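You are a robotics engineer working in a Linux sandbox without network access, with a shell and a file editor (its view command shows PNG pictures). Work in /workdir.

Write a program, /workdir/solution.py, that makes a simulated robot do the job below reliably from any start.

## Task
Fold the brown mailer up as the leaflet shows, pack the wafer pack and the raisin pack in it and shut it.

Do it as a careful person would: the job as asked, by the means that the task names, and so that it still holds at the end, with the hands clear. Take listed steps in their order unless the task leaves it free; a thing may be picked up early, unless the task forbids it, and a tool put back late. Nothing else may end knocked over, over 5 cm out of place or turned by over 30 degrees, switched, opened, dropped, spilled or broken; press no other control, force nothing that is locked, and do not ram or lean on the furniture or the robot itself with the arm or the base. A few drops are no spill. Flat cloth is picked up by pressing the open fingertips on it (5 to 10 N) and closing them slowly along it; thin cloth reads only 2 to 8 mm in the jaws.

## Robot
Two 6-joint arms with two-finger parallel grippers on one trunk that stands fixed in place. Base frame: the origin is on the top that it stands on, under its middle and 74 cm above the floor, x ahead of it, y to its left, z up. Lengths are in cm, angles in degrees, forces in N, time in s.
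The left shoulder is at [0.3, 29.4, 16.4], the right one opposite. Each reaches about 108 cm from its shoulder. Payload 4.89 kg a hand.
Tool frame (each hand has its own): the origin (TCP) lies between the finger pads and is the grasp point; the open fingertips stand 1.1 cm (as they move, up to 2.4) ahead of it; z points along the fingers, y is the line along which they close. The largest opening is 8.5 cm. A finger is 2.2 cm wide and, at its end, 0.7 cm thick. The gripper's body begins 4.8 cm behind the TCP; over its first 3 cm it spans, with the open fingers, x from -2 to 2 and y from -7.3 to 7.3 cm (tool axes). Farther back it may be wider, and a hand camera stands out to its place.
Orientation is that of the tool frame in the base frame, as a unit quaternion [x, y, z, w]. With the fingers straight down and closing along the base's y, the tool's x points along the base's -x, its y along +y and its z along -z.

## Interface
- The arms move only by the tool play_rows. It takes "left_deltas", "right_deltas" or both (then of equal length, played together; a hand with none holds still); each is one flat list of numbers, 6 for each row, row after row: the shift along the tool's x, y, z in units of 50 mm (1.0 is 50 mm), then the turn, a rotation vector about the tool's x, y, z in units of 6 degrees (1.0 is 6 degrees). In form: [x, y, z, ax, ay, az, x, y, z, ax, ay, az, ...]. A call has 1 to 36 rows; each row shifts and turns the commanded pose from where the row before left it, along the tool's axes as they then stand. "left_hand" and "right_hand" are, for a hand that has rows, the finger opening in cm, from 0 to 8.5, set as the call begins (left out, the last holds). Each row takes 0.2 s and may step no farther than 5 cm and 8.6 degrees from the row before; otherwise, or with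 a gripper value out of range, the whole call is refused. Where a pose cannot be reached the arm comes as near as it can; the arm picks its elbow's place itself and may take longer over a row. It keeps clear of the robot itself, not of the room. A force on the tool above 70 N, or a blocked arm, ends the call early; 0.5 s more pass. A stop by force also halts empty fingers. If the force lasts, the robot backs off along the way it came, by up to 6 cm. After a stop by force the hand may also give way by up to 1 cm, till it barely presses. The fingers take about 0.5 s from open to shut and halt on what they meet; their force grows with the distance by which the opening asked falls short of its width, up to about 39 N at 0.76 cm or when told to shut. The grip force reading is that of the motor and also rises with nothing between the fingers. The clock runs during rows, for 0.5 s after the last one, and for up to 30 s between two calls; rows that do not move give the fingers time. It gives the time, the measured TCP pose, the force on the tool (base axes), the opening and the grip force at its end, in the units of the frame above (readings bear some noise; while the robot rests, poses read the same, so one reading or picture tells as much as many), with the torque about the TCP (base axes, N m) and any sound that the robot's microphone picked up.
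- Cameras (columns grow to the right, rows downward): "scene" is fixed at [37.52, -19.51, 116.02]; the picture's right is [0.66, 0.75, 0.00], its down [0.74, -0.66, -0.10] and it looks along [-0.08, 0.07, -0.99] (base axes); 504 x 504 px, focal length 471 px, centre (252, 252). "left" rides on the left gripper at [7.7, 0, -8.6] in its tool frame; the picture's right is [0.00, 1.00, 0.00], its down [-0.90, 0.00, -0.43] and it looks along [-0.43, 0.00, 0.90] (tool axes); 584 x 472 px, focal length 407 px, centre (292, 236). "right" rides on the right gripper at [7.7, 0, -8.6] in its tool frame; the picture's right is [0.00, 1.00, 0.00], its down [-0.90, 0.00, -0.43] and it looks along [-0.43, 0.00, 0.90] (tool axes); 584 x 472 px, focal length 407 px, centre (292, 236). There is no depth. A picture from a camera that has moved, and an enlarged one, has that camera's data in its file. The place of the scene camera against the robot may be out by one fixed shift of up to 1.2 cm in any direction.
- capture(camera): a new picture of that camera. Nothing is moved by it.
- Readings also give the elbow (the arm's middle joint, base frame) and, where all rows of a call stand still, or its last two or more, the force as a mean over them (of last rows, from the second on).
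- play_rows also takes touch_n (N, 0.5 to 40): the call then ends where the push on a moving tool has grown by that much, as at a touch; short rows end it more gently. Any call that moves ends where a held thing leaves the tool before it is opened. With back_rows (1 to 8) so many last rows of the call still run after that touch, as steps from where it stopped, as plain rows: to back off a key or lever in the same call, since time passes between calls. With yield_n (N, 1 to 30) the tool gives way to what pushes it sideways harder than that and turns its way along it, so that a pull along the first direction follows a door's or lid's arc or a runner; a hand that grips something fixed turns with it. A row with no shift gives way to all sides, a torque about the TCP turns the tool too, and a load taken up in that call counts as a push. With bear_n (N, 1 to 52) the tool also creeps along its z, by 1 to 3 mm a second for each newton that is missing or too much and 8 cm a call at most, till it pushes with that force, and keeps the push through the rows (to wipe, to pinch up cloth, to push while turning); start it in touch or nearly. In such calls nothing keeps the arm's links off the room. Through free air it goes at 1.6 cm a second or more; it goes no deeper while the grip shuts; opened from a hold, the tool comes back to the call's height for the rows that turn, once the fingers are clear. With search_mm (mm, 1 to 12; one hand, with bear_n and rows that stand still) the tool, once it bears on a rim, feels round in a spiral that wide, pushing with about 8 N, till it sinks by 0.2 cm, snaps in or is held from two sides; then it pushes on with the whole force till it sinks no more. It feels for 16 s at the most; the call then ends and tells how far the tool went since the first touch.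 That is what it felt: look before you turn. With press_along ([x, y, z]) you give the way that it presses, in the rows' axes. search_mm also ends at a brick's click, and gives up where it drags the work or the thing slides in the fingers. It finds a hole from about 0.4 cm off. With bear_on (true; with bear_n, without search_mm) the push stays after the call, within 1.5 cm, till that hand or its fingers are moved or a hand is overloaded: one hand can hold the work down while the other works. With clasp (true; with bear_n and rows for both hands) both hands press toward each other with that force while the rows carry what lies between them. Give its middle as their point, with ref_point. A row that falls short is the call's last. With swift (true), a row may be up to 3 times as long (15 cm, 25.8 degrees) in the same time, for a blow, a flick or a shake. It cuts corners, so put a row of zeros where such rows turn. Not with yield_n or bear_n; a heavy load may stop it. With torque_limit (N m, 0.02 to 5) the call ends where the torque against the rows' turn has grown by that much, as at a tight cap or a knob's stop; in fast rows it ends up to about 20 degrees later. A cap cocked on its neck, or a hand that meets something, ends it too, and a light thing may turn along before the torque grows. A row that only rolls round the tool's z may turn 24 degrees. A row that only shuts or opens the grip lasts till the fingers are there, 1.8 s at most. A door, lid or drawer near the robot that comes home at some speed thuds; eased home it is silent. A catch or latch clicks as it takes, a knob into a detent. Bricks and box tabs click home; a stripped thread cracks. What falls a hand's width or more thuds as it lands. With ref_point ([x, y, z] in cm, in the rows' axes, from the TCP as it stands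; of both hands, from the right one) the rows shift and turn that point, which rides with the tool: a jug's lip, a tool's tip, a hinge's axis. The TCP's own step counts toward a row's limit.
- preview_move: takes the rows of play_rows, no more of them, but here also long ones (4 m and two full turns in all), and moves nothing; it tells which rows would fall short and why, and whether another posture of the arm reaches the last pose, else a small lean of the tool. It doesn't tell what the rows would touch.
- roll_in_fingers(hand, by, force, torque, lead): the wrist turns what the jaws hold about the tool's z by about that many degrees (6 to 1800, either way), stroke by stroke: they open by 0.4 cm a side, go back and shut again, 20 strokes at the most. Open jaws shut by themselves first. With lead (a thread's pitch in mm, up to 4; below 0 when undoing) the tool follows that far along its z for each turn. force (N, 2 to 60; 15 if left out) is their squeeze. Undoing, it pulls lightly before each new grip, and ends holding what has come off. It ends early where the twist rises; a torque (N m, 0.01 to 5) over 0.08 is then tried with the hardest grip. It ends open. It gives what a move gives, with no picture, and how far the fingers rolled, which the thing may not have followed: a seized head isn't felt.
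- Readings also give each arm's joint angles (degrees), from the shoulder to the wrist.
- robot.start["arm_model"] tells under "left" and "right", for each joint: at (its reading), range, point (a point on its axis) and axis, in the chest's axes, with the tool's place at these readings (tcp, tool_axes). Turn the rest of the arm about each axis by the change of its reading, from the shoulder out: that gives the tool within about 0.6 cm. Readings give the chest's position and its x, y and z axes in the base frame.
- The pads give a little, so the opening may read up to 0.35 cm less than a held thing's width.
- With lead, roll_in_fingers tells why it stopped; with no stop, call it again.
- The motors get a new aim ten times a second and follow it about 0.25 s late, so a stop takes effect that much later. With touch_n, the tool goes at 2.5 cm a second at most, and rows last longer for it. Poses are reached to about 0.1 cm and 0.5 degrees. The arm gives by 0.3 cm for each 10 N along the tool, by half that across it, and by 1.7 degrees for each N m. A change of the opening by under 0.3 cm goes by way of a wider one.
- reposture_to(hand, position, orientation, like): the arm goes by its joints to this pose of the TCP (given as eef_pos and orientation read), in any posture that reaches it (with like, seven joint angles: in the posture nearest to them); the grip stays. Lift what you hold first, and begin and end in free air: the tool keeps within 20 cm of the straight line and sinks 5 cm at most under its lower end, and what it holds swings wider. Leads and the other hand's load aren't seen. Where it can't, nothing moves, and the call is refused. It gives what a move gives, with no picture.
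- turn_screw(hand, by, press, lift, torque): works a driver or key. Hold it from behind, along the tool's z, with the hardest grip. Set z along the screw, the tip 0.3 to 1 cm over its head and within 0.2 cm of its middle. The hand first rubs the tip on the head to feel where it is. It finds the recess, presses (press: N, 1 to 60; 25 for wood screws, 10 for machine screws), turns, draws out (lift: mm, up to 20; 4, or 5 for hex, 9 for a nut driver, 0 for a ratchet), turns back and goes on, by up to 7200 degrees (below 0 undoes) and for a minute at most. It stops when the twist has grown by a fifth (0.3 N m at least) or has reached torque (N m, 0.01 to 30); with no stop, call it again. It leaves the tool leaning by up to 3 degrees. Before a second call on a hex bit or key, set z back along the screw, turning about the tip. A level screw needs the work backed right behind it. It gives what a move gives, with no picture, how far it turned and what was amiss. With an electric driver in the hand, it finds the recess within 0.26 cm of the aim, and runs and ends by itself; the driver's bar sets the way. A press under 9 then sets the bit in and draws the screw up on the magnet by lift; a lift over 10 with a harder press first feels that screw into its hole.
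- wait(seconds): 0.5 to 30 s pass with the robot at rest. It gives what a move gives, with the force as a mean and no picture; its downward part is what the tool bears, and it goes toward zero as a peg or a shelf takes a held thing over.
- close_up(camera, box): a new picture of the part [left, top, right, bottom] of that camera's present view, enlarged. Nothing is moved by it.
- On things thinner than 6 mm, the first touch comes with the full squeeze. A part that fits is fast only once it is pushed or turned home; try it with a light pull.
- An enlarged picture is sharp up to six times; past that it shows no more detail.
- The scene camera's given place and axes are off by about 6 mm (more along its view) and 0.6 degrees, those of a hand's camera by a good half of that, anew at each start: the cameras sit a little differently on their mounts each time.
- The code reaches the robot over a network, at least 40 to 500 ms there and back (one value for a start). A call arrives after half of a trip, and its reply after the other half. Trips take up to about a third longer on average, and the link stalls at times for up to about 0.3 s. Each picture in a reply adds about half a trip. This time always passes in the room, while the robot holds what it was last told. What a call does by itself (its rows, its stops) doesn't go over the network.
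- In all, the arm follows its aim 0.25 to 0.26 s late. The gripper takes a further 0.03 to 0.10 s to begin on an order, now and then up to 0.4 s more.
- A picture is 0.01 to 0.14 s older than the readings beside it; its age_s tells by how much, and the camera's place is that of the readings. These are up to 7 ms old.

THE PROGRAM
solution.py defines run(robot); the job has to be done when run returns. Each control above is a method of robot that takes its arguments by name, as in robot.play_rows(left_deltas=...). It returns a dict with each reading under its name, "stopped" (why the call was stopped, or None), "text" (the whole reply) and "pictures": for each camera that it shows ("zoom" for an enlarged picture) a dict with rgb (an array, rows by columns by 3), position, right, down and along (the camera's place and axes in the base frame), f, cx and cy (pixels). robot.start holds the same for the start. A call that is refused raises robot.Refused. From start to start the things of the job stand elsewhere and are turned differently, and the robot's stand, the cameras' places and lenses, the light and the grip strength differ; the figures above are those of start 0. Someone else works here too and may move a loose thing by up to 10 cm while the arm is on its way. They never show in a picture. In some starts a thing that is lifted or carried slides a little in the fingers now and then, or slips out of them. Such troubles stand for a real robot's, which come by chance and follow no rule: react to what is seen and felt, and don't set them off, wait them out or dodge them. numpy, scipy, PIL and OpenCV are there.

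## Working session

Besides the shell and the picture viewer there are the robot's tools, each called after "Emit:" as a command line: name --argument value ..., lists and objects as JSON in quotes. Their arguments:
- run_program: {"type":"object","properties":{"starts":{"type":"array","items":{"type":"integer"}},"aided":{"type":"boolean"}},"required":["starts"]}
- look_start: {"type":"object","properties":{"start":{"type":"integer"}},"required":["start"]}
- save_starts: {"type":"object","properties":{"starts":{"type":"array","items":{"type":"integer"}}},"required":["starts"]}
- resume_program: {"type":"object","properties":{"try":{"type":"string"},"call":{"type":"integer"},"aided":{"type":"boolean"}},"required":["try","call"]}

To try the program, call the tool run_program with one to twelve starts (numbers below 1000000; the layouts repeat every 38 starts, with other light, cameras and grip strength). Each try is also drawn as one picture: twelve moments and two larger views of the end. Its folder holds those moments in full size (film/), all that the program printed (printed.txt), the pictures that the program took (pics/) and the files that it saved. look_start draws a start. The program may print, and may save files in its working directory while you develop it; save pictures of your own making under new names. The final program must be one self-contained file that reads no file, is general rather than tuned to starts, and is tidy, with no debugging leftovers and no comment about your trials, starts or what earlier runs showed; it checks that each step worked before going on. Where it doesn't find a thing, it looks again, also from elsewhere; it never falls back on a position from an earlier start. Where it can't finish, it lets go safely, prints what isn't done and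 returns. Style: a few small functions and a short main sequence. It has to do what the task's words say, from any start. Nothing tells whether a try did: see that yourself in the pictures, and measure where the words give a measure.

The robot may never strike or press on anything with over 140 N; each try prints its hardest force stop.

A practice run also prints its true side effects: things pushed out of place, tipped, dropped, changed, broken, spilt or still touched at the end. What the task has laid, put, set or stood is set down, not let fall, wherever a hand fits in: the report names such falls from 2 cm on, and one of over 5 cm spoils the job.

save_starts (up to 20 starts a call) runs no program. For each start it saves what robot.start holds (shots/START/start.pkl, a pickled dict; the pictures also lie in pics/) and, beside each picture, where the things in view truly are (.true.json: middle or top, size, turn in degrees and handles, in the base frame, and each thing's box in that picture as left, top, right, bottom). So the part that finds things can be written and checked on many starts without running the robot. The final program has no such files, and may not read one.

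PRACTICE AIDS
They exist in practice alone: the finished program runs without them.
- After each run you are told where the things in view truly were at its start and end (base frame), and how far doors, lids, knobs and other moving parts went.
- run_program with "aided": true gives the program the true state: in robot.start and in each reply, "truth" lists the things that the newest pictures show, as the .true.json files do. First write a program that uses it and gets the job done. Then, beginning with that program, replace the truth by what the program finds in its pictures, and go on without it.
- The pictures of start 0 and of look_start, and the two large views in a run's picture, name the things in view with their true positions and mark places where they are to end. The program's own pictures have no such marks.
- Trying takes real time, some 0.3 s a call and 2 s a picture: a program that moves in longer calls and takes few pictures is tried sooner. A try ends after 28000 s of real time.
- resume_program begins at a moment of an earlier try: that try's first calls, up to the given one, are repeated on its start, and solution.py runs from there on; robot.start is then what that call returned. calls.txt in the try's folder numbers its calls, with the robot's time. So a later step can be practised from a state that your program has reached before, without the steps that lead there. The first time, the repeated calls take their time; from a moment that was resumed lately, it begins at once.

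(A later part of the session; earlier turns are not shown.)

```bash
mkdir -p /workdir/dev; cd /workdir/dev; cat > lib.py <<'E'
import numpy as np, json, time
from scipy.spatial.transform import Rotation as Rot
np.set_printoptions(precision=2, suppress=True, linewidth=160)
H=('left','right')
def T(R=np.eye(3),p=(0,0,0)):
    M=np.eye(4); M[:3,:3]=R; M[:3,3]=p; return M
def unit(v):
    v=np.asarray(v,float); return v/np.linalg.norm(v)
def rot(axis,deg): return Rot.from_rotvec(unit(axis)*np.radians(deg)).as_matrix()
def Rz(d): return rot((0,0,1),d)
def aim(z,x):
    z=unit(z); x=np.asarray(x,float); x=unit(x-z*(x@z)); return np.column_stack([x,np.cross(z,x),z])
def down(camdir):
    a=np.radians(camdir); return aim((0,0,-1),(np.cos(a),np.sin(a),0))
def interp(A,B,t):
    w=Rot.from_matrix(A[:3,:3].T@B[:3,:3]).as_rotvec()
    return T(A[:3,:3]@Rot.from_rotvec(w*t).as_matrix(),A[:3,3]+(B[:3,3]-A[:3,3])*t)
def nsteps(A,B,cm,deg):
    w=np.degrees(Rot.from_matrix(A[:3,:3].T@B[:3,:3]).magnitude())
    return max(1,int(np.ceil(max(np.linalg.norm(B[:3,3]-A[:3,3])/cm,w/deg))))
def row(A,B):
    return list(A[:3,:3].T@(B[:3,3]-A[:3,3])/5)+list(np.degrees(Rot.from_matrix(A[:3,:3].T@B[:3,:3]).as_rotvec())/6)
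class Bot:
    def __init__(s,robot):
        s.r=robot; s.take(robot.start); s.n=0; s.things={}; s.take(robot.start)
    def take(s,r):
        if 'left_eef_pos' in r: s.last=r
        if hasattr(s,'things'):
            for t in r.get('truth') or []: s.things[t['name']]=t
        s.reply=r
        return r
    def pose(s,h): return T(Rot.from_quat(s.last[h+'_orientation']).as_matrix(),s.last[h+'_eef_pos'])
    def force(s,h): return np.array(s.last[h+'_contact_force'])
    def play(s,paths,grip={},**kw):
        n=max(len(p) for p in paths.values())
        cur={h:s.pose(h) for h in paths}
        for i in range(0,n,36):
            a=dict(kw)
            for h,p in paths.items():
                c=s.pose(h); rows=[]
                for k in range(i,min(n,i+36)):
                    B=p[min(k,len(p)-1)]; rows+=row(c,B); c=B
                a[h+'_deltas']=[float(x) for x in rows]
                if h in grip and i==0: a[h+'_hand']=float(grip[h])
            r=s.take(s.r.play_rows(**a)); s.n+=1
            if r['stopped']: print('   stopped:',r['stopped']); break
        return r
    def line(s,h,goals,cm=4,deg=7,start=None):
        c=s.pose(h) if start is None else start; out=[]
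        if isinstance(goals,np.ndarray): goals=[goals]
        for G in goals:
            n=nsteps(c,G,cm,deg); out+=[interp(c,G,(k+1)/n) for k in range(n)]; c=G
        return out
    def go(s,cm=4,deg=7,grip={},kw={},**goals):
        return s.play({h:s.line(h,g,cm,deg) for h,g in goals.items()},grip,**kw)
    def mailer(s):
        t=s.things['brown mailer']; return T(Rz(t['yaw']),t['centre'][:2]+[0])
    def show(s,tag=''):
        tr={t['name']:t for t in s.reply.get('truth') or []}
        a=' '.join(f"{''.join(w[0] for w in n.split()[2:]) if 'lid'!=n.split()[-1] else 'lid'}={t['now']:.0f}" for n,t in sorted(tr.items()) if 'now' in t)
        m=tr.get('brown mailer',{})
        print(f"[{s.n}] {tag} t={s.last['time_s']:.1f}",*[f"{h[0]}:{np.array(s.last[h+'_eef_pos'])} F{s.force(h)} o{s.last[h+'_opening']}" for h in H],'\n      M',m.get('centre'),m.get('yaw'),m.get('tilt'),a)
E
cd ..; cat > solution.py <<'E'
import sys; sys.path.insert(0,'/workdir/dev')
from lib import *
def run(robot):
    b=Bot(robot); M=b.mailer()
    t0=time.time()
    r=b.go(left=T(down(150),(40,25,30)),right=T(down(210),(45,-35,30)),grip={'left':0})
    print(r['text'],r['pictures'].keys(),time.time()-t0); b.show()
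    r=b.go(left=T(down(120),(20,3,25)),grip={'left':8.5}); b.show()
    r=b.go(left=T(down(120),(22,3,4)),grip={'left':0}); b.show()
    r=b.go(left=T(down(120),(22,3,1)),kw=dict(touch_n=3),cm=0.3); b.show(); print(r['text'])
    r=b.go(left=b.pose('left')); b.show()
    r=b.go(left=b.pose('left'),kw=dict(bear_n=8)); b.show(); print(r['text'])
    P=b.pose('left'); P[:3,3]+=(6,0,0)
    r=b.go(left=P,kw=dict(bear_n=8),cm=1); b.show()
    P=b.pose('left'); P[:3,3]+=(-12,0,0)
    r=b.go(left=P,kw=dict(bear_n=8),cm=1); b.show()
    P=b.pose('left'); P[:3,3]+=(0,8,0)
    r=b.go(left=P,kw=dict(bear_n=8),cm=1); b.show()
    print(time.time()-t0)
E
```

```text
(no output)
```

Emit:
run_program --starts '[1]' --aided true

```text
start 1: the program ran to its end; ended at 17 s after 9 calls; force stops 1, the hardest at 70 N; side effects: mailer is still touched; mailer back is still touched; picture: runs/005_start1/film.png
truly, at the start (base frame, cm): brown mailer middle [21.0, 3.2, 0.2], turned 86.0 degrees; wafer pack middle [19.1, -32.2, 0.9], turned 162.0 degrees; brown mailer inside top [20.6, 3.2, 0.3], turned 86.0 degrees; raisin pack middle [12.1, 28.7, 0.9], turned 75.0 degrees; brown mailer left front ear middle [28.7, -9.0, 0.2], turned to -0.0 degrees (shut 90.0, open 0.0)
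truly, at the end (base frame, cm): brown mailer middle [15.7, 7.3, 0.2], turned 83.0 degrees; wafer pack middle [19.1, -32.2, 0.9], turned 162.0 degrees; brown mailer inside top [15.3, 7.3, 0.3], turned 83.0 degrees; raisin pack middle [11.0, 29.5, 0.9], turned 69.0 degrees; brown mailer back wall middle [6.9, 8.3, 0.2], turned to 0.0 degrees (shut 90.0, open 0.0); brown mailer right back ear middle [8.5, 19.7, 0.2], turned to 0.2 degrees (shut 90.0, open 0.0); brown mailer right outer wall middle [17.2, 19.7, 0.2], turned to 0.0 degrees (shut 90.0, open 0.0); brown mailer lid middle [-1.6, 9.4, 0.2], turned to 0.0 degrees (shut 90.0, open 0.0); brown mailer right wall top middle [17.7, 23.1, 0.2], turned to 0.1 degrees (shut 90.0, open 0.0); brown mailer front wall middle [24.4, 6.2, 0.2], turned to 0.1 degrees (shut 90.0, open 0.0); brown mailer left back ear middle [5.7, -3.1, 0.2], turned to 0.2 degrees (shut 90.0, open 0.0); brown mailer right front ear middle [25.7, 17.6, 0.2], turned to 0.0 degrees (shut 90.0, open 0.0); brown mailer left outer wall middle [14.2, -5.2, 0.2], turned to -0.0 degrees (shut 90.0, open 0.0); brown mailer right inner wall middle [18.1, 26.5, 0.2], turned to 0.0 degrees (shut 90.0, open 0.0); brown mailer left lid wing middle [-2.9, -1.0, 0.2], turned to 0.0 degrees (shut 90.0, open 0.0); brown mailer left wall top middle [13.7, -8.6, 0.2], turned to 0.0 degrees (shut 90.0, open 0.0)
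truly, parts that move: brown mailer left front ear turns from 90 (shut) to 0 (open) degrees: -0 at the start, -0 to -0 on the way, 0 at the end; brown mailer right front ear turns from 90 (shut) to 0 (open) degrees: -0 at the start, -0 to -0 on the way, 0 at the end; brown mailer right inner wall turns from 90 (shut) to 0 (open) degrees: 0 at the start, 0 to 0 on the way, 0 at the end; brown mailer right wall top turns from 90 (shut) to 0 (open) degrees: 0 at the start, 0 to 0.1 on the way, 0.1 at the end; brown mailer right outer wall turns from 90 (shut) to 0 (open) degrees: -0 at the start, -0 to 0.2 on the way, 0 at the end; brown mailer front wall turns from 90 (shut) to 0 (open) degrees: 0 at the start, 0 to 0.1 on the way, 0.1 at the end; brown mailer right back ear turns from 90 (shut) to 0 (open) degrees: 0 at the start, 0 to 0.2 on the way, 0.2 at the end; brown mailer left inner wall turns from 90 (shut) to 0 (open) degrees: 0 at the start, 0 to 0 on the way, -0 at the end
1, 0.02, 0.0]
right_opening: 8.51
right_finger_force: 0.0
right_joint angles: [-9.4, -15.9, 0.0, 110.3, 94.3, 90.2, -39.4]
right_elbow: [-5.24, -39.38, 57.42]
left joints allow a turn about the tool's z of: [160.0, -180.0]
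chest position: [0.0, 0.02, 16.41]
chest axes: [[1.0, 0.0, 0.0], [0.0, 1.0, 0.0], [0.0, 0.0, 1.0]]
stopped in row 6 (left hand): the force on the tool changed by as much as was asked; the commanded pose now lies on the row's line, as far along as the tool got
[5]  t=9.4 l:[22.07  3.07  2.68] F[ 0.1 -0.5  0.8] o0.0 r:[ 45.1  -34.97  30.08] F[ 0.   1.  -0.1] o8.51 
      M [21.0, 3.2, 0.2] 86.0 0 bw=-0 fw=0 lbe=0 lfe=0 liw=-0 low=0 lwt=-0 lid=-0 rbe=0 rfe=0 row=0 rwt=-0
[6]  t=10.2 l:[22.07  3.07  2.67] F[-0.3  1.4  4.6] o0.0 r:[ 45.1  -34.97  30.08] F[ 0.3  0.2 -0.4] o8.51 
      M [21.0, 3.2, 0.2] 86.0 0 bw=-0 fw=0 lbe=0 lfe=0 liw=-0 low=0 lwt=-0 lid=-0 rbe=0 rfe=0 row=0 rwt=-0
time_s: 10.2
left_eef_pos: [22.07, 3.07, 2.67]
left_orientation: [0.501, 0.865, 0.0, 0.0]
left_contact_force: [-0.3, 1.4, 4.6]
left_ft_torque: [0.08, 0.09, 0.01]
left_opening: 0.0
left_finger_force: 32.0
left_joint angles: [49.0, 8.9, 0.0, 134.6, 143.5, 90.0, -11.2]
left_elbow: [9.95, 36.63, 58.28]
right_eef_pos: [45.1, -34.97, 30.08]
right_orientation: [-0.259, 0.966, -0.001, -0.001]
right_contact_force: [0.3, 0.2, -0.4]
right_ft_torque: [-0.01, 0.0, -0.02]
right_opening: 8.51
right_finger_force: 0.1
right_joint angles: [-9.4, -15.9, 0.0, 110.3, 94.3, 90.2, -39.4]
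right_elbow: [-5.24, -39.38, 57.42]
left joints allow a turn about the tool's z of: [160.0, -180.0]
chest position: [0.0, 0.02, 16.41]
chest axes: [[1.0, 0.0, 0.0], [0.0, 1.0, 0.0], [0.0, 0.0, 1.0]]
   stopped: stopped in row 3 (left hand): the force on the tool passed its limit at 70 N (the readings are from after the stop); the commanded pose is now the measured one
[7]  t=11.2 l:[23.11  3.03  2.67] F[-0.4 -0.6  0. ] o0.0 r:[ 45.1  -34.98  30.08] F[-0.6 -1.2 -1.1] o8.51 
      M [21.2, 3.1, 0.2] 86.0 0 bw=-0 fw=0 lbe=0 lfe=0 low=0 lwt=-0 lid=0 rbe=0 rfe=0 riw=-0 row=0 rwt=-0
[8]  t=14.3 l:[11.19  3.02  2.68] F[ 2.7 -0.3  6.8] o0.0 r:[ 45.1  -34.97  30.08] F[0.6 0.2 0.6] o8.51 
      M [15.5, 2.8, 0.2] 85.0 0 bw=0 fw=0 lbe=0 lfe=0 llw=0 low=0 lwt=0 lid=0 rbe=0 rlw=0 row=0 rwt=0
[9]  t=16.6 l:[11.06 11.02  2.69] F[-1.8 -2.6  8.8] o0.0 r:[ 45.1  -34.97  30.08] F[-0.4 -0.6 -0.1] o8.51 
      M [15.7, 7.2, 0.2] 83.0 0 bw=0 fw=0 lbe=0 llw=0 low=0 lid=0 rbe=0 rfe=0 riw=0 rlw=0 row=0 rwt=0
24.391665935516357
```

View /workdir/runs/005_start1/film.png

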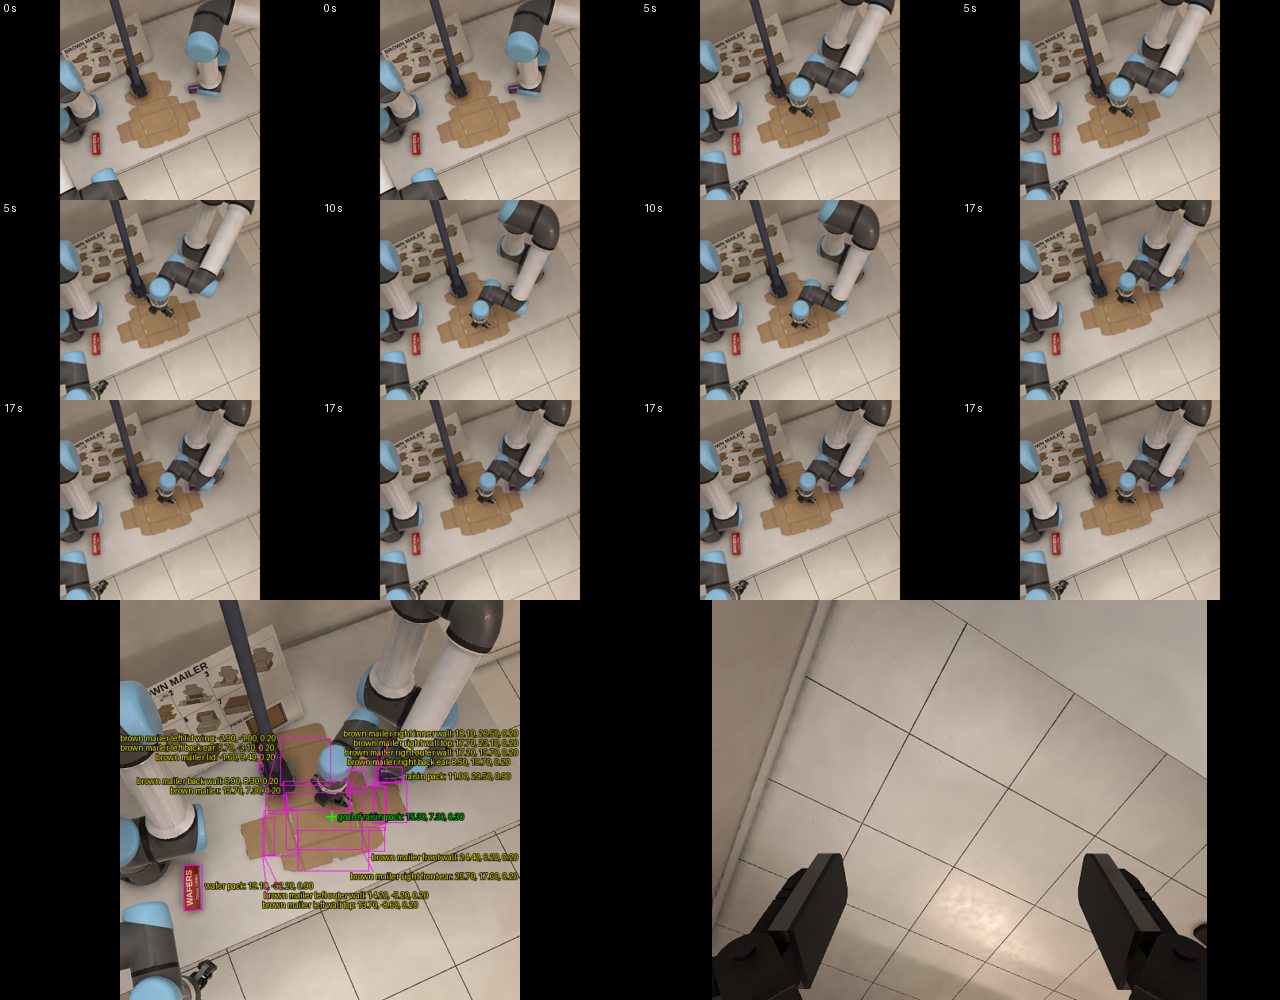

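```bash
cd /workdir; head -c 2500 runs/005_start1/printed.txt; ls runs/005_start1/pics; cat runs/005_start1/calls.txt
```

```text
time_s: 2.7
left_eef_pos: [39.83, 24.78, 30.14]
left_orientation: [0.26, 0.966, 0.002, 0.0]
left_contact_force: [-0.8, -0.5, 0.4]
left_ft_torque: [-0.03, 0.02, 0.0]
left_opening: 0.0
left_finger_force: 33.7
left_joint angles: [6.4, -18.7, 0.0, 112.1, 93.5, 90.1, -23.7]
left_elbow: [-7.61, 42.64, 56.42]
right_eef_pos: [45.1, -34.98, 30.08]
right_orientation: [-0.259, 0.966, -0.001, -0.001]
right_contact_force: [-0.1, -0.3, 0.6]
right_ft_torque: [-0.01, -0.04, 0.01]
right_opening: 8.51
right_finger_force: 0.2
right_joint angles: [-9.4, -15.9, 0.0, 110.3, 94.3, 90.2, -39.4]
right_elbow: [-5.24, -39.38, 57.42]
left joints allow a turn about the tool's z of: [150.0, -190.0]
right joints allow a turn about the tool's z of: [210.0, -130.0]
chest position: [0.0, 0.02, 16.41]
chest axes: [[1.0, -0.0001, 0.0], [0.0001, 1.0, 0.0], [0.0, 0.0, 1.0]] dict_keys([]) 2.473813056945801
[1]  t=2.7 l:[39.83 24.78 30.14] F[-0.8 -0.5  0.4] o0.0 r:[ 45.1  -34.98  30.08] F[-0.1 -0.3  0.6] o8.51 
      M [21.0, 3.2, 0.2] 86.0 0 fw=0 lfe=-0 liw=0 rbe=0 rfe=-0 riw=0 row=-0 rwt=0
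[2]  t=5.1 l:[20.14  3.12 25.14] F[-0.4 -1.   0.5] o8.5 r:[ 45.09 -34.98  30.08] F[-0.5  0.6  0.1] o8.51 
      M [21.0, 3.2, 0.2] 86.0 0 bw=-0 fw=0 lbe=0 lfe=-0 liw=0 low=-0 lwt=0 lid=-0 rbe=0 rfe=-0 row=-0 rwt=0
[3]  t=6.9 l:[22.07  3.05  3.69] F[0.4 0.2 0.9] o0.0 r:[ 45.1  -34.97  30.09] F[ 0.2 -1.1  0.2] o8.51 
      M [21.0, 3.2, 0.2] 86.0 0 bw=-0 fw=0 lbe=0 lfe=-0 liw=0 low=-0 lwt=0 lid=-0 rbe=0 rfe=-0 row=-0 rwt=0
   stopped: stopped in row 6 (left hand): the force on the tool changed by as much as was asked; the commanded pose now lies on the row's line, as far along as the tool got
[4]  t=8.6 l:[22.07  3.07  2.68] F[0.  0.  0.1] o0.0 r:[ 45.1  -34.97  30.08] F[-0.6 -0.6 -0.1] o8.51 
      M [21.0, 3.2, 0.2] 86.0 0 bw=-0 fw=0 lbe=0 lfe=0 liw=-0 low=0 lwt=-0 lid=-0 rbe=0 rfe=0 row=0 rwt=-0
time_s: 8.6
left_eef_pos: [22.07, 3.07, 2.68]
left_orientation: [0.501, 0.865, 0.0, 0.0]
left_contact_force: [0.0, 0.0, 0.1]
left_ft_torque: [-0.01, -0.02, -0.04]
left_opening: 0.0
left_finger_force: 31.2
left_joint angles: [49.0, 8.9, 0.0, 134.5, 143.5, 90.0, -11.2]
left_elbow: [9.95, 36.63, 58.28]
right_eef_pos: [45.1, -34.97, 30.08]
right_orientation: [-0.259, 0.966, -0.001, -0.001]
right_contact_force: [-0.6, -0.6, -0.1]
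right_ft_torque: [0.01, 0.02, 0.0]
right_opening: 8.51
right_finger_force: 0.0
right_joint angles: [-9.4, -15.9, 0.0, 110.3, 94.3, 90.2, -39.4]
right_elbow: [-5.24, -39.38, 57.42]
left joints al000_left.json
000_left.png
000_right.json
000_right.png
000_scene.json
000_scene.png
1 2.7 s play_rows
2 5.1 s play_rows
3 6.9 s play_rows
4 8.6 s play_rows
5 9.4 s play_rows
6 10.2 s play_rows
7 11.2 s play_rows
8 14.3 s play_rows
9 16.6 s play_rows
```

```bash
cd /workdir; cat >> dev/lib.py <<'E'
TIP=2.38
def tipped(R,p,off=(0,0,TIP)):
    return T(R,np.asarray(p,float)-R@np.asarray(off,float))
def lean(cam,toward,deg):
    """fingers down, camera toward azimuth cam, then the wrist leans deg toward azimuth toward"""
    a=np.radians(toward)
    return rot((-np.sin(a),np.cos(a),0),deg)@down(cam)
E
cat > solution.py <<'E'
import sys; sys.path.insert(0,'/workdir/dev')
from lib import *
def run(robot):
    b=Bot(robot); M=b.mailer()
    b.go(left=M@T(down(0),(0,2,32)),right=T(down(180),(45,-35,30)),grip={'right':0}); b.show()
    robot.capture(camera='left')
    b.go(left=M@T(down(0),(8,2,20))); robot.capture(camera='left')
    b.go(left=M@T(down(0),(8,14,20))); robot.capture(camera='left')
    b.go(left=T(lean(180,90,60),(45,10,26)),right=T(down(90),(45,-25,12))); b.show()
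    robot.capture(camera='left')
    b.go(right=T(down(180),(45,-25,12)));robot.capture(camera='left')
    b.go(right=T(down(270),(45,-25,12)),grip={'right':8.5});robot.capture(camera='left')
    b.go(left=M@tipped(lean(-90,0,0),(4,-13.6,12)),right=M@tipped(lean(180,150,30),(-3,-1,8)),grip={'left':0,'right':0}); b.show()
    b.go(right=M@tipped(lean(180,150,30),(-3,-1,1.5)))
    b.go(right=M@tipped(lean(180,150,30),(-3,-1,-0.5)),cm=0.3,kw=dict(touch_n=3)); b.show()
    b.play({'right':[b.pose('right')]*5},bear_n=10,bear_on=True); b.show()
    R=lean(-90,0,0); off=(-1.1,0,TIP)
    b.go(left=M@tipped(R,(4,-12.5,1),off))
    b.go(left=M@tipped(R,(4,-12.5,0.05),off),cm=.3); b.show()
    b.go(left=M@tipped(R,(4,-11.4,0.05),off),cm=.1,kw=dict(touch_n=2)); b.show()
    M=b.mailer(); P=np.linalg.inv(M)@b.pose('left'); print(P@(*off,1))
    y0=(P@(*off,1))[1]; r=-5.65-y0-0.05
    a0=0
    for a1 in (5,10,20,30,45):
        b.play({'left':[M@tipped(R,(4,-5.65-r*np.cos(a),0.05+r*np.sin(a)),off) for a in np.radians(np.linspace(a0,a1,4)[1:])]}); b.show(a1); a0=a1
    robot.capture(camera='left');robot.capture(camera='right');robot.capture(camera='scene')
E
```

```text
(no output)
```

Emit:
run_program --starts '[1]' --aided true

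```text
start 1: the program crashed; ended at 28 s after 19 calls; force stops 0; side effects: mailer is still touched; picture: runs/006_start1/film.png
truly, at the start (base frame, cm): brown mailer middle [21.0, 3.2, 0.2], turned 86.0 degrees; wafer pack middle [19.1, -32.2, 0.9], turned 162.0 degrees; brown mailer inside top [20.6, 3.2, 0.3], turned 86.0 degrees; raisin pack middle [12.1, 28.7, 0.9], turned 75.0 degrees; brown mailer left front ear middle [28.7, -9.0, 0.2], turned to -0.0 degrees (shut 90.0, open 0.0)
truly, at the end (base frame, cm): brown mailer middle [21.0, 3.2, 0.2], turned 86.0 degrees; wafer pack middle [19.1, -32.2, 0.9], turned 162.0 degrees; brown mailer inside top [20.6, 3.3, 0.3], turned 86.0 degrees; raisin pack middle [12.1, 28.7, 0.9], turned 75.0 degrees; brown mailer left outer wall middle [20.1, -9.2, 0.2], turned to 0.0 degrees (shut 90.0, open 0.0); brown mailer front wall middle [29.8, 2.6, 0.2], turned to 0.0 degrees (shut 90.0, open 0.0); brown mailer back wall middle [12.2, 3.9, 0.2], turned to -0.0 degrees (shut 90.0, open 0.0); brown mailer left front ear middle [28.8, -8.9, 0.2], turned to 0.0 degrees (shut 90.0, open 0.0); brown mailer left wall top middle [19.8, -12.7, 0.2], turned to -0.0 degrees (shut 90.0, open 0.0); brown mailer left inner wall middle [19.5, -16.1, 0.2], turned to -0.0 degrees (shut 90.0, open 0.0); brown mailer right outer wall middle [22.0, 15.7, 0.2], turned to 0.0 degrees (shut 90.0, open 0.0); brown mailer right front ear middle [30.6, 14.0, 0.2], turned to 0.0 degrees (shut 90.0, open 0.0); brown mailer right back ear middle [13.3, 15.4, 0.2], turned to 0.0 degrees (shut 90.0, open 0.0); brown mailer lid middle [3.6, 4.6, 0.2], turned to 0.0 degrees (shut 90.0, open 0.0); brown mailer left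 lid wing middle [2.8, -5.9, 0.2], turned to 0.0 degrees (shut 90.0, open 0.0); brown mailer right lid wing middle [4.4, 15.1, 0.2], turned to -0.0 degrees (shut 90.0, open 0.0)
truly, parts that move: brown mailer left front ear turns from 90 (shut) to 0 (open) degrees: -0 at the start, -0 to -0 on the way, 0 at the end; brown mailer back wall turns from 90 (shut) to 0 (open) degrees: -0 at the start, -0 to -0 on the way, -0 at the end; brown mailer front wall turns from 90 (shut) to 0 (open) degrees: 0 at the start, 0 to 0 on the way, 0 at the end; brown mailer right outer wall turns from 90 (shut) to 0 (open) degrees: -0 at the start, -0 to -0 on the way, 0 at the end; brown mailer left outer wall turns from 90 (shut) to 0 (open) degrees: -0 at the start, -0 to -0 on the way, 0 at the end; brown mailer right back ear turns from 90 (shut) to 0 (open) degrees: 0 at the start, 0 to 0 on the way, 0 at the end; brown mailer left back ear turns from 90 (shut) to 0 (open) degrees: 0 at the start, 0 to 0 on the way, 0 at the end; brown mailer lid turns from 90 (shut) to 0 (open) degrees: -0 at the start, -0 to -0 on the way, 0 at the end
[1]  t=4.1 l:[18.94  3.47 32.05] F[-0.8 -0.5  0.4] o8.51 r:[ 44.94 -35.06  29.88] F[-0.2  0.1 -0.5] o0.02 
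      M [21.0, 3.2, 0.2] 86.0 0 bw=-0 fw=0 lbe=0 lfe=-0 low=-0 lwt=0 lid=-0 rbe=0 rfe=-0 rlw=0 row=-0 rwt=0
[4]  t=10.9 l:[44.86  9.88 25.89] F[ 0.   0.  -0.4] o8.51 r:[ 45.12 -25.16  12.05] F[ 0.6 -0.2 -0.3] o0.02 
      M [21.0, 3.2, 0.2] 86.0 0 bw=-0 fw=0 lbe=0 lfe=-0 liw=0 low=-0 lwt=0 rbe=0 rfe=-0 riw=0 row=-0 rwt=0
[7]  t=22.5 l:[37.26  7.06 16.81] F[-0.4 -0.1  0.6] o0.01 r:[21.16 -0.97 10.06] F[0.7 0.1 0.6] o0.02 
      M [21.0, 3.2, 0.2] 86.0 0 bw=-0 fw=0 lbe=0 lfe=-0 liw=0 llw=0 low=-0 lwt=0 lid=-0 rbe=0 rfe=-0 row=-0
   stopped: stopped in row 4 (right hand): the force on the tool changed by as much as was asked; the commanded pose now lies on the row's line, as far along as the tool got
[9]  t=24.9 l:[37.26  7.07 16.82] F[-0.3 -0.5  0.1] o0.01 r:[21.13 -0.79  2.92] F[ 0.  -0.6  1.1] o0.02 
      M [21.0, 3.2, 0.2] 86.0 0 bw=0 fw=0 lbe=0 lfe=0 liw=-0 llw=0 low=0 lwt=-0 lid=-0 rbe=0 rfe=-0 row=0
[10]  t=26.5 l:[37.26  7.07 16.82] F[ 0.1 -0.4 -0.3] o0.01 r:[21.18 -0.69  2.84] F[-2.7 -2.7  8.6] o0.02 
      M [21.0, 3.2, 0.2] 86.0 0 bw=-0 fw=0 lbe=0 lfe=0 liw=-0 llw=0 low=0 lwt=-0 lid=0 rbe=0 rfe=0 row=0
Traceback (most recent call last):
  File "solution.py", line 19, in run
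    b.go(left=M@tipped(R,(4,-12.5,0.05),off),cm=.3); b.show()
    ~~~~^^^^^^^^^^^^^^^^^^^^^^^^^^^^^^^^^^^^^^^^^^^
  File "/workdir/dev/lib.py", line 55, in go
    return s.play({h:s.line(h,g,cm,deg) for h,g in goals.items()},grip,**kw)
           ~~~~~~^^^^^^^^^^^^^^^^^^^^^^^^^^^^^^^^^^^^^^^^^^^^^^^^^^^^^^^^^^^
  File "/workdir/dev/lib.py", line 45, in play
    r=s.take(s.r.play_rows(**a)); s.n+=1
             ~~~~~~~~~~~~~^^^^^
Refused: row 1 steps farther than a row can; nothing moved
```

```bash
cd /workdir; cat > /tmp/sheet.py <<'E'
import sys,glob
from PIL import Image
out=sys.argv[1]; cols=int(sys.argv[2]); sc=float(sys.argv[3]); fs=sys.argv[4:]
ims=[Image.open(f).convert('RGB') for f in fs]
w=int(max(i.width for i in ims)*sc); h=int(max(i.height for i in ims)*sc)
W=Image.new('RGB',(w*cols,h*((len(ims)+cols-1)//cols)))
for k,i in enumerate(ims): W.paste(i.resize((int(i.width*sc),int(i.height*sc)),Image.LANCZOS),((k%cols)*w,(k//cols)*h))
W.save(out); print(fs)
E
cp /tmp/sheet.py dev/; python3 /tmp/sheet.py /tmp/a.png 3 1 runs/006_start1/pics/0{0[1-9],1?}_left.png runs/006_start1/film/11*
```

```text
['runs/006_start1/pics/002_left.png', 'runs/006_start1/pics/005_left.png', 'runs/006_start1/pics/007_left.png', 'runs/006_start1/pics/010_left.png', 'runs/006_start1/pics/012_left.png', 'runs/006_start1/pics/015_left.png', 'runs/006_start1/film/11_28s.png']
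```

View /tmp/a.png

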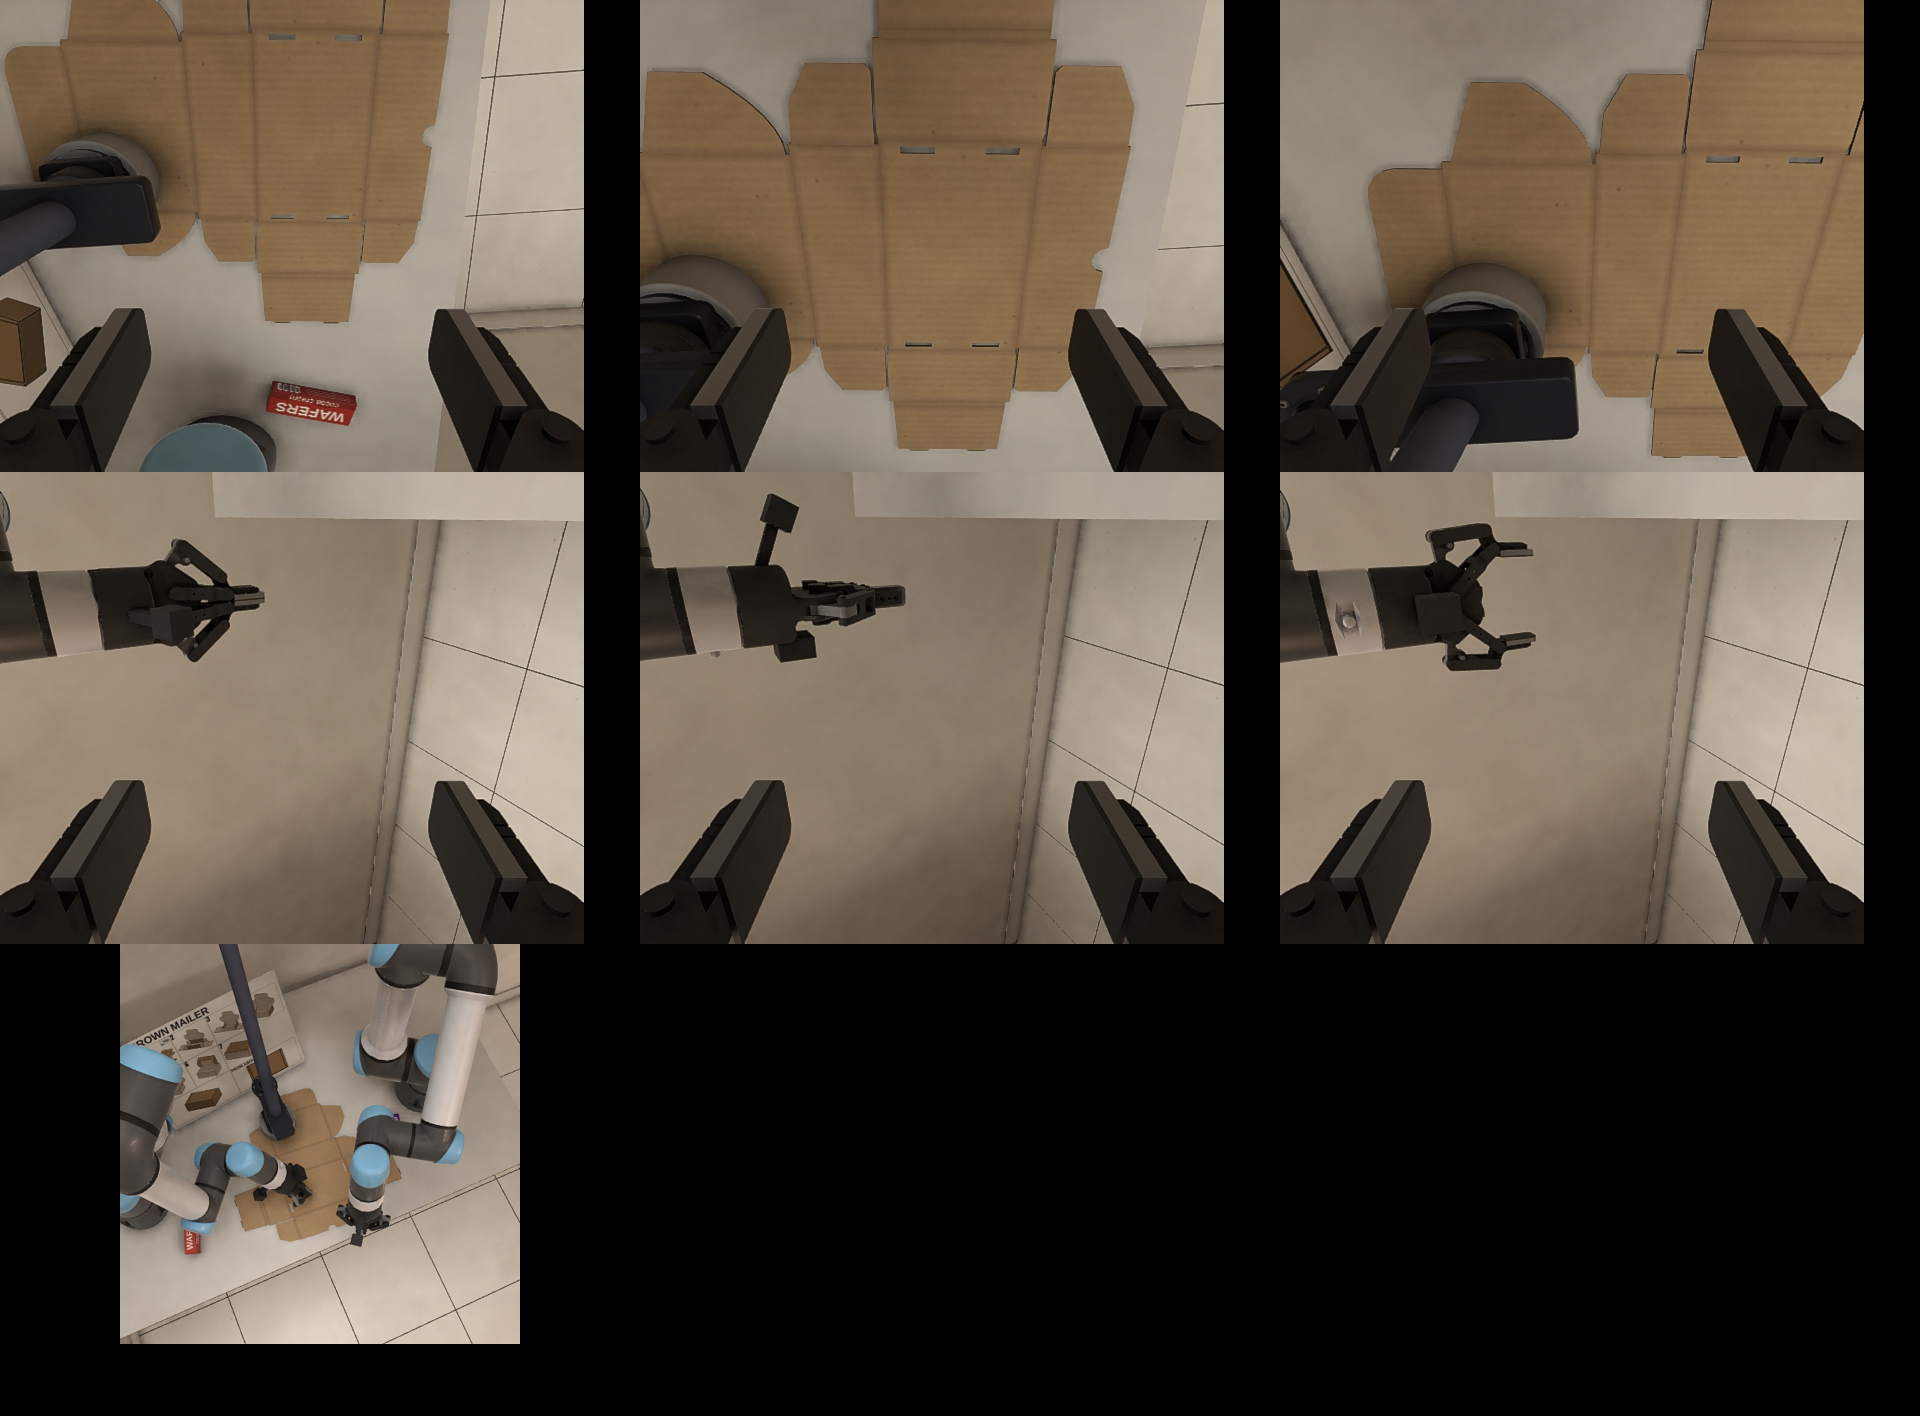

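```bash
cd /workdir; cat runs/006_start1/calls.txt; python3 - <<'E'
import re
s=open('dev/lib.py').read()
s=s.replace("            if r['stopped']: print('   stopped:',r['stopped']); break\n","""            x=notes(r)
            if x: print('   !',x)
            if r['stopped']: break
""")
s=s.replace("class Bot:","""def notes(r):
    return ' | '.join(l for l in r['text'].split('\\n') if not l.startswith(('time_s','left_','right_','chest','left joints allow','right joints allow')))
class Bot:""")
s+='''
def preview(b,**goals):
    a={}
    for h,G in goals.items(): a[h+'_deltas']=[float(x) for x in row(b.pose(h),G)]
    return b.r.preview_move(**a)
'''
open('dev/lib.py','w').write(s)
E
cat > solution.py <<'E'
import sys; sys.path.insert(0,'/workdir/dev')
from lib import *
def run(robot):
    b=Bot(robot); M=b.mailer()
    print(robot.start['text'])
    R=lean(-90,0,0); off=(-1.1,0,TIP)
    t=time.time()
    r=preview(b,left=M@tipped(R,(4,-12.5,1),off)); print(r, time.time()-t)
    for l in (10,20,30):
      r=preview(b,left=M@tipped(lean(-90,-45,l),(4,-12.5,1),off)); print(r['text'], time.time()-t)
    r=preview(b,left=M@tipped(lean(0,0,0),(8,-12.5,1),off)); print(r['text'], time.time()-t)
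    b.go(left=M@tipped(R,(4,-12.5,1),off)); b.show()
E
```

```text
1 4.1 s play_rows
2 4.2 s capture
3 5.7 s play_rows
4 5.7 s capture
5 7.0 s play_rows
6 7.1 s capture
7 10.9 s play_rows
8 11.0 s capture
9 14.2 s play_rows
10 14.3 s capture
11 17.6 s play_rows
12 17.6 s capture
13 22.5 s play_rows
14 23.5 s play_rows
15 24.9 s play_rows
16 26.5 s play_rows
17 27.3 s play_rows
18 28.3 s play_rows
```

Emit:
resume_program --try "runs/006_start1" --call 19 --aided true

```text
refused: call: 1 to 18 in that try
```

Emit:
resume_program --try "runs/006_start1" --call 16 --aided true

```text
start 1: the program ran to its end; ended at 28 s after 6 calls; force stops 0; side effects: mailer is still touched; picture: runs/007_start1/film.png
truly, at the start (base frame, cm): brown mailer middle [21.0, 3.2, 0.2], turned 86.0 degrees; wafer pack middle [19.1, -32.2, 0.9], turned 162.0 degrees; brown mailer inside top [20.6, 3.2, 0.3], turned 86.0 degrees; raisin pack middle [12.1, 28.7, 0.9], turned 75.0 degrees; brown mailer left front ear middle [28.7, -9.0, 0.2], turned to -0.0 degrees (shut 90.0, open 0.0)
truly, at the end (base frame, cm): brown mailer middle [21.0, 3.2, 0.2], turned 86.0 degrees; wafer pack middle [19.1, -32.2, 0.9], turned 162.0 degrees; brown mailer inside top [20.6, 3.3, 0.3], turned 86.0 degrees; raisin pack middle [12.1, 28.7, 0.9], turned 75.0 degrees; brown mailer left outer wall middle [20.1, -9.2, 0.2], turned to 0.0 degrees (shut 90.0, open 0.0); brown mailer front wall middle [29.8, 2.6, 0.2], turned to 0.0 degrees (shut 90.0, open 0.0); brown mailer back wall middle [12.2, 3.9, 0.2], turned to -0.0 degrees (shut 90.0, open 0.0); brown mailer left front ear middle [28.8, -8.9, 0.2], turned to 0.0 degrees (shut 90.0, open 0.0); brown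 mailer left wall top middle [19.8, -12.7, 0.2], turned to -0.0 degrees (shut 90.0, open 0.0); brown mailer left inner wall middle [19.5, -16.1, 0.2], turned to -0.0 degrees (shut 90.0, open 0.0); brown mailer right outer wall middle [22.0, 15.7, 0.2], turned to 0.0 degrees (shut 90.0, open 0.0); brown mailer right front ear middle [30.6, 14.0, 0.2], turned to 0.0 degrees (shut 90.0, open 0.0); brown mailer right back ear middle [13.3, 15.4, 0.2], turned to 0.0 degrees (shut 90.0, open 0.0); brown mailer lid middle [3.6, 4.6, 0.2], turned to 0.0 degrees (shut 90.0, open 0.0); brown mailer left lid wing middle [2.8, -5.9, 0.2], turned to 0.0 degrees (shut 90.0, open 0.0); brown mailer right lid wing middle [4.4, 15.1, 0.2], turned to -0.0 degrees (shut 90.0, open 0.0)
truly, parts that move: brown mailer left front ear turns from 90 (shut) to 0 (open) degrees: -0 at the start, -0 to -0 on the way, 0 at the end; brown mailer back wall turns from 90 (shut) to 0 (open) degrees: -0 at the start, -0 to -0 on the way, -0 at the end; brown mailer front wall turns from 90 (shut) to 0 (open) degrees: 0 at the start, 0 to 0 on the way, 0 at the end; brown mailer right outer wall turns from 90 (shut) to 0 (open) degrees: -0 at the start, -0 to -0 on the way, 0 at the end; brown mailer left outer wall turns from 90 (shut) to 0 (open) degrees: -0 at the start, -0 to -0 on the way, 0 at the end; brown mailer right back ear turns from 90 (shut) to 0 (open) degrees: 0 at the start, 0 to 0 on the way, 0 at the end; brown mailer left back ear turns from 90 (shut) to 0 (open) degrees: 0 at the start, 0 to 0 on the way, 0 at the end; brown mailer lid turns from 90 (shut) to 0 (open) degrees: -0 at the start, -0 to -0 on the way, 0 at the end
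 'centre': [19.8, -12.7, 0.2], 'moves': 'turns', 'axis': [-1.0, 0.08, 0.0], 'pivot': [19.8, -12.3, 0.2], 'now': -0.0, 'shut_open': [90.0, 0.0]}, {'name': 'brown mailer left inner wall', 'centre': [19.5, -16.1, 0.2], 'handles': [[19.4, -18.4, 0.2]], 'moves': 'turns', 'axis': [-1.0, 0.08, 0.0], 'pivot': [19.8, -13.0, 0.2], 'now': -0.0, 'shut_open': [90.0, 0.0]}, {'name': 'brown mailer right outer wall', 'centre': [22.0, 15.7, 0.2], 'moves': 'turns', 'axis': [1.0, -0.08, 0.0], 'pivot': [21.8, 12.5, 0.2], 'now': 0.0, 'shut_open': [90.0, 0.0]}, {'name': 'brown mailer right front ear', 'centre': [30.6, 14.0, 0.2], 'handles': [[30.3, 16.0, 0.2]], 'moves': 'turns', 'axis': [1.0, -0.08, 0.0], 'pivot': [30.6, 11.5, 0.2], 'now': 0.0, 'shut_open': [90.0, 0.0]}, {'name': 'brown mailer right back ear', 'centre': [13.3, 15.4, 0.2], 'handles': [[13.8, 17.3, 0.2]], 'moves': 'turns', 'axis': [1.0, -0.08, 0.0], 'pivot': [12.9, 12.9, 0.2], 'now': 0.0, 'shut_open': [90.0, 0.0]}, {'name': 'brown mailer lid', 'centre': [3.6, 4.6, 0.2], 'moves': 'turns', 'axis': [0.08, 1.0, 0.0], 'pivot': [9.1, 4.2, 0.2], 'now': 0.0, 'shut_open': [90.0, 0.0]}, {'name': 'brown mailer left lid wing', 'centre': [2.8, -5.9, 0.2], 'handles': [[1.5, -8.1, 0.2]], 'moves': 'turns', 'axis': [-1.0, 0.08, 0.0], 'pivot': [3.2, -3.6, 0.2], 'now': 0.0, 'shut_open': [90.0, 0.0]}], 'pictures': {}} 0.20894980430603027
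left hand would fall short: row 1 (row 1: joint 6 at its end (1 is at the shoulder); short by 13.6 cm and 43.0 degrees; another posture of the arm reaches the last pose) 0.4331803321838379
left hand would fall short: row 1 (row 1: joint 6 at its end (1 is at the shoulder); short by 13.8 cm and 49.0 degrees; another posture of the arm reaches the last pose) 0.6538949012756348
left hand would fall short: row 1 (row 1: joint 6 at its end (1 is at the shoulder); short by 14.0 cm and 56.0 degrees; another posture of the arm reaches the last pose) 0.8735823631286621
left hand would fall short: row 1 (row 1: joint 6 at its end (1 is at the shoulder); short by 14.4 cm and 124.0 degrees; another posture of the arm reaches the last pose) 1.1601696014404297
   ! left hand out of reach, approached as far as the arm can: row 1 (row 1: joint 6 at its end (1 is at the shoulder); short by 2.1 cm and 6.0 degrees)
[1]  t=27.7 l:[37.27  7.16 16.74] F[0.  0.3 0. ] o0.0 r:[21.19 -0.69  2.83] F[-1.8 -2.5  9.1] o0.01 
      M [21.0, 3.2, 0.2] 86.0 0 bw=-0 fw=0 lbe=0 lfe=0 liw=-0 llw=0 low=0 lwt=-0 lid=0 rbe=0 rfe=0 row=0
```

```bash
cd /workdir; cat > /tmp/k.py <<'E'
import pickle,numpy as np,sys
sys.path.insert(0,'dev')
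from lib import *
for s in (0,1,5):
  d=pickle.load(open(f'shots/{s}/start.pkl','rb'))
  for h in H:
    m=d['arm_model'][h]
    P=np.array(m['point']);A=np.array(m['axis']);q=m['at']
    G=np.eye(4); out=[]
    for i in (0,1,3,4,5,6):
        out.append((G[:3,:3]@P[i]+G[:3,3],G[:3,:3]@A[i]))
        R=rot(A[i],-q[i]); G=G@T(R,P[i]-R@P[i])
    print(s,h,*[f'{p}{a}' for p,a in out],G[:3,:3]@m['tcp']+G[:3,3],(G[:3,:3]@np.array(m['tool_axes']).T).T.tolist().__repr__()[:0],np.round((G[:3,:3]@np.array(m['tool_axes']).T).T,2).tolist())
E
python3 /tmp/k.py
```

```text
0 left [ 6. 42.  0.][ 0.  0. -1.] [ 6.  28.2  0. ][0. 1. 0.] [ 6.  41.3 42.5][0. 1. 0.] [ 6.  41.3 81.7][-0. -1. -0.] [ 6.  28.6 81.7][ 1. -0.  0.] [16.  18.6 81.7][0. 1. 0.] [16.    4.4  81.71]  [[-1.0, 0.0, 0.0], [-0.0, 0.0, -1.0], [-0.0, -1.0, -0.0]]
0 right [  6. -42.   0.][0. 0. 1.] [  6.  -28.2   0. ][-0.  1.  0.] [  6.  -41.3  42.5][-0.  1.  0.] [  6.   -41.3   81.71][ 0. -1. -0.] [  5.99 -28.61  81.71][-1. -0.  0.] [ 15.99 -18.61  81.71][-0.  1.  0.] [15.99 -4.4  81.71]  [[-1.0, -0.0, -0.0], [-0.0, -0.0, 1.0], [-0.0, 1.0, 0.0]]
1 left [ 6. 42.  0.][ 0.  0. -1.] [ 6.  28.2  0. ][0. 1. 0.] [ 6.  41.3 42.5][ 0.  1. -0.] [ 6.  41.3 81.7][-0. -1. -0.] [ 6.  28.6 81.7][ 1. -0.  0.] [15.99 18.59 81.7 ][ 0.  1. -0.] [15.99  4.39 81.7 ]  [[-1.0, 0.0, -0.0], [0.0, -0.0, -1.0], [-0.0, -1.0, 0.0]]
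1 right [  6. -42.   0.][0. 0. 1.] [  6.  -28.2   0. ][0. 1. 0.] [  6.  -41.3  42.5][ 0.  1. -0.] [  6.  -41.3  81.7][-0. -1.  0.] [  5.99 -28.6   81.7 ][-1.  0. -0.] [ 15.99 -18.6   81.69][ 0.  1. -0.] [16.   -4.39 81.7 ]  [[-1.0, 0.0, -0.0], [-0.0, 0.0, 1.0], [0.0, 1.0, -0.0]]
5 left [ 6. 42.  0.][ 0.  0. -1.] [ 6.  28.2  0. ][-0.  1.  0.] [ 6.  41.3 42.5][-0.  1.  0.] [ 5.99 41.3  81.71][ 0. -1.  0.] [ 5.99 28.6  81.71][1. 0. 0.] [15.99 18.6  81.71][-0.  1. -0.] [15.99  4.39 81.71]  [[-1.0, -0.0, -0.0], [0.0, -0.0, -1.0], [0.0, -1.0, 0.0]]
5 right [  6. -42.   0.][0. 0. 1.] [  6.  -28.2   0. ][0. 1. 0.] [  6.  -41.3  42.5][0. 1. 0.] [  6.   -41.3   81.71][-0. -1. -0.] [  6.   -28.6   81.71][-1.  0.  0.] [ 16.  -18.6  81.7][0. 1. 0.] [16.   -4.4  81.71]  [[-1.0, 0.0, 0.0], [0.0, -0.0, 1.0], [0.0, 1.0, 0.0]]
```

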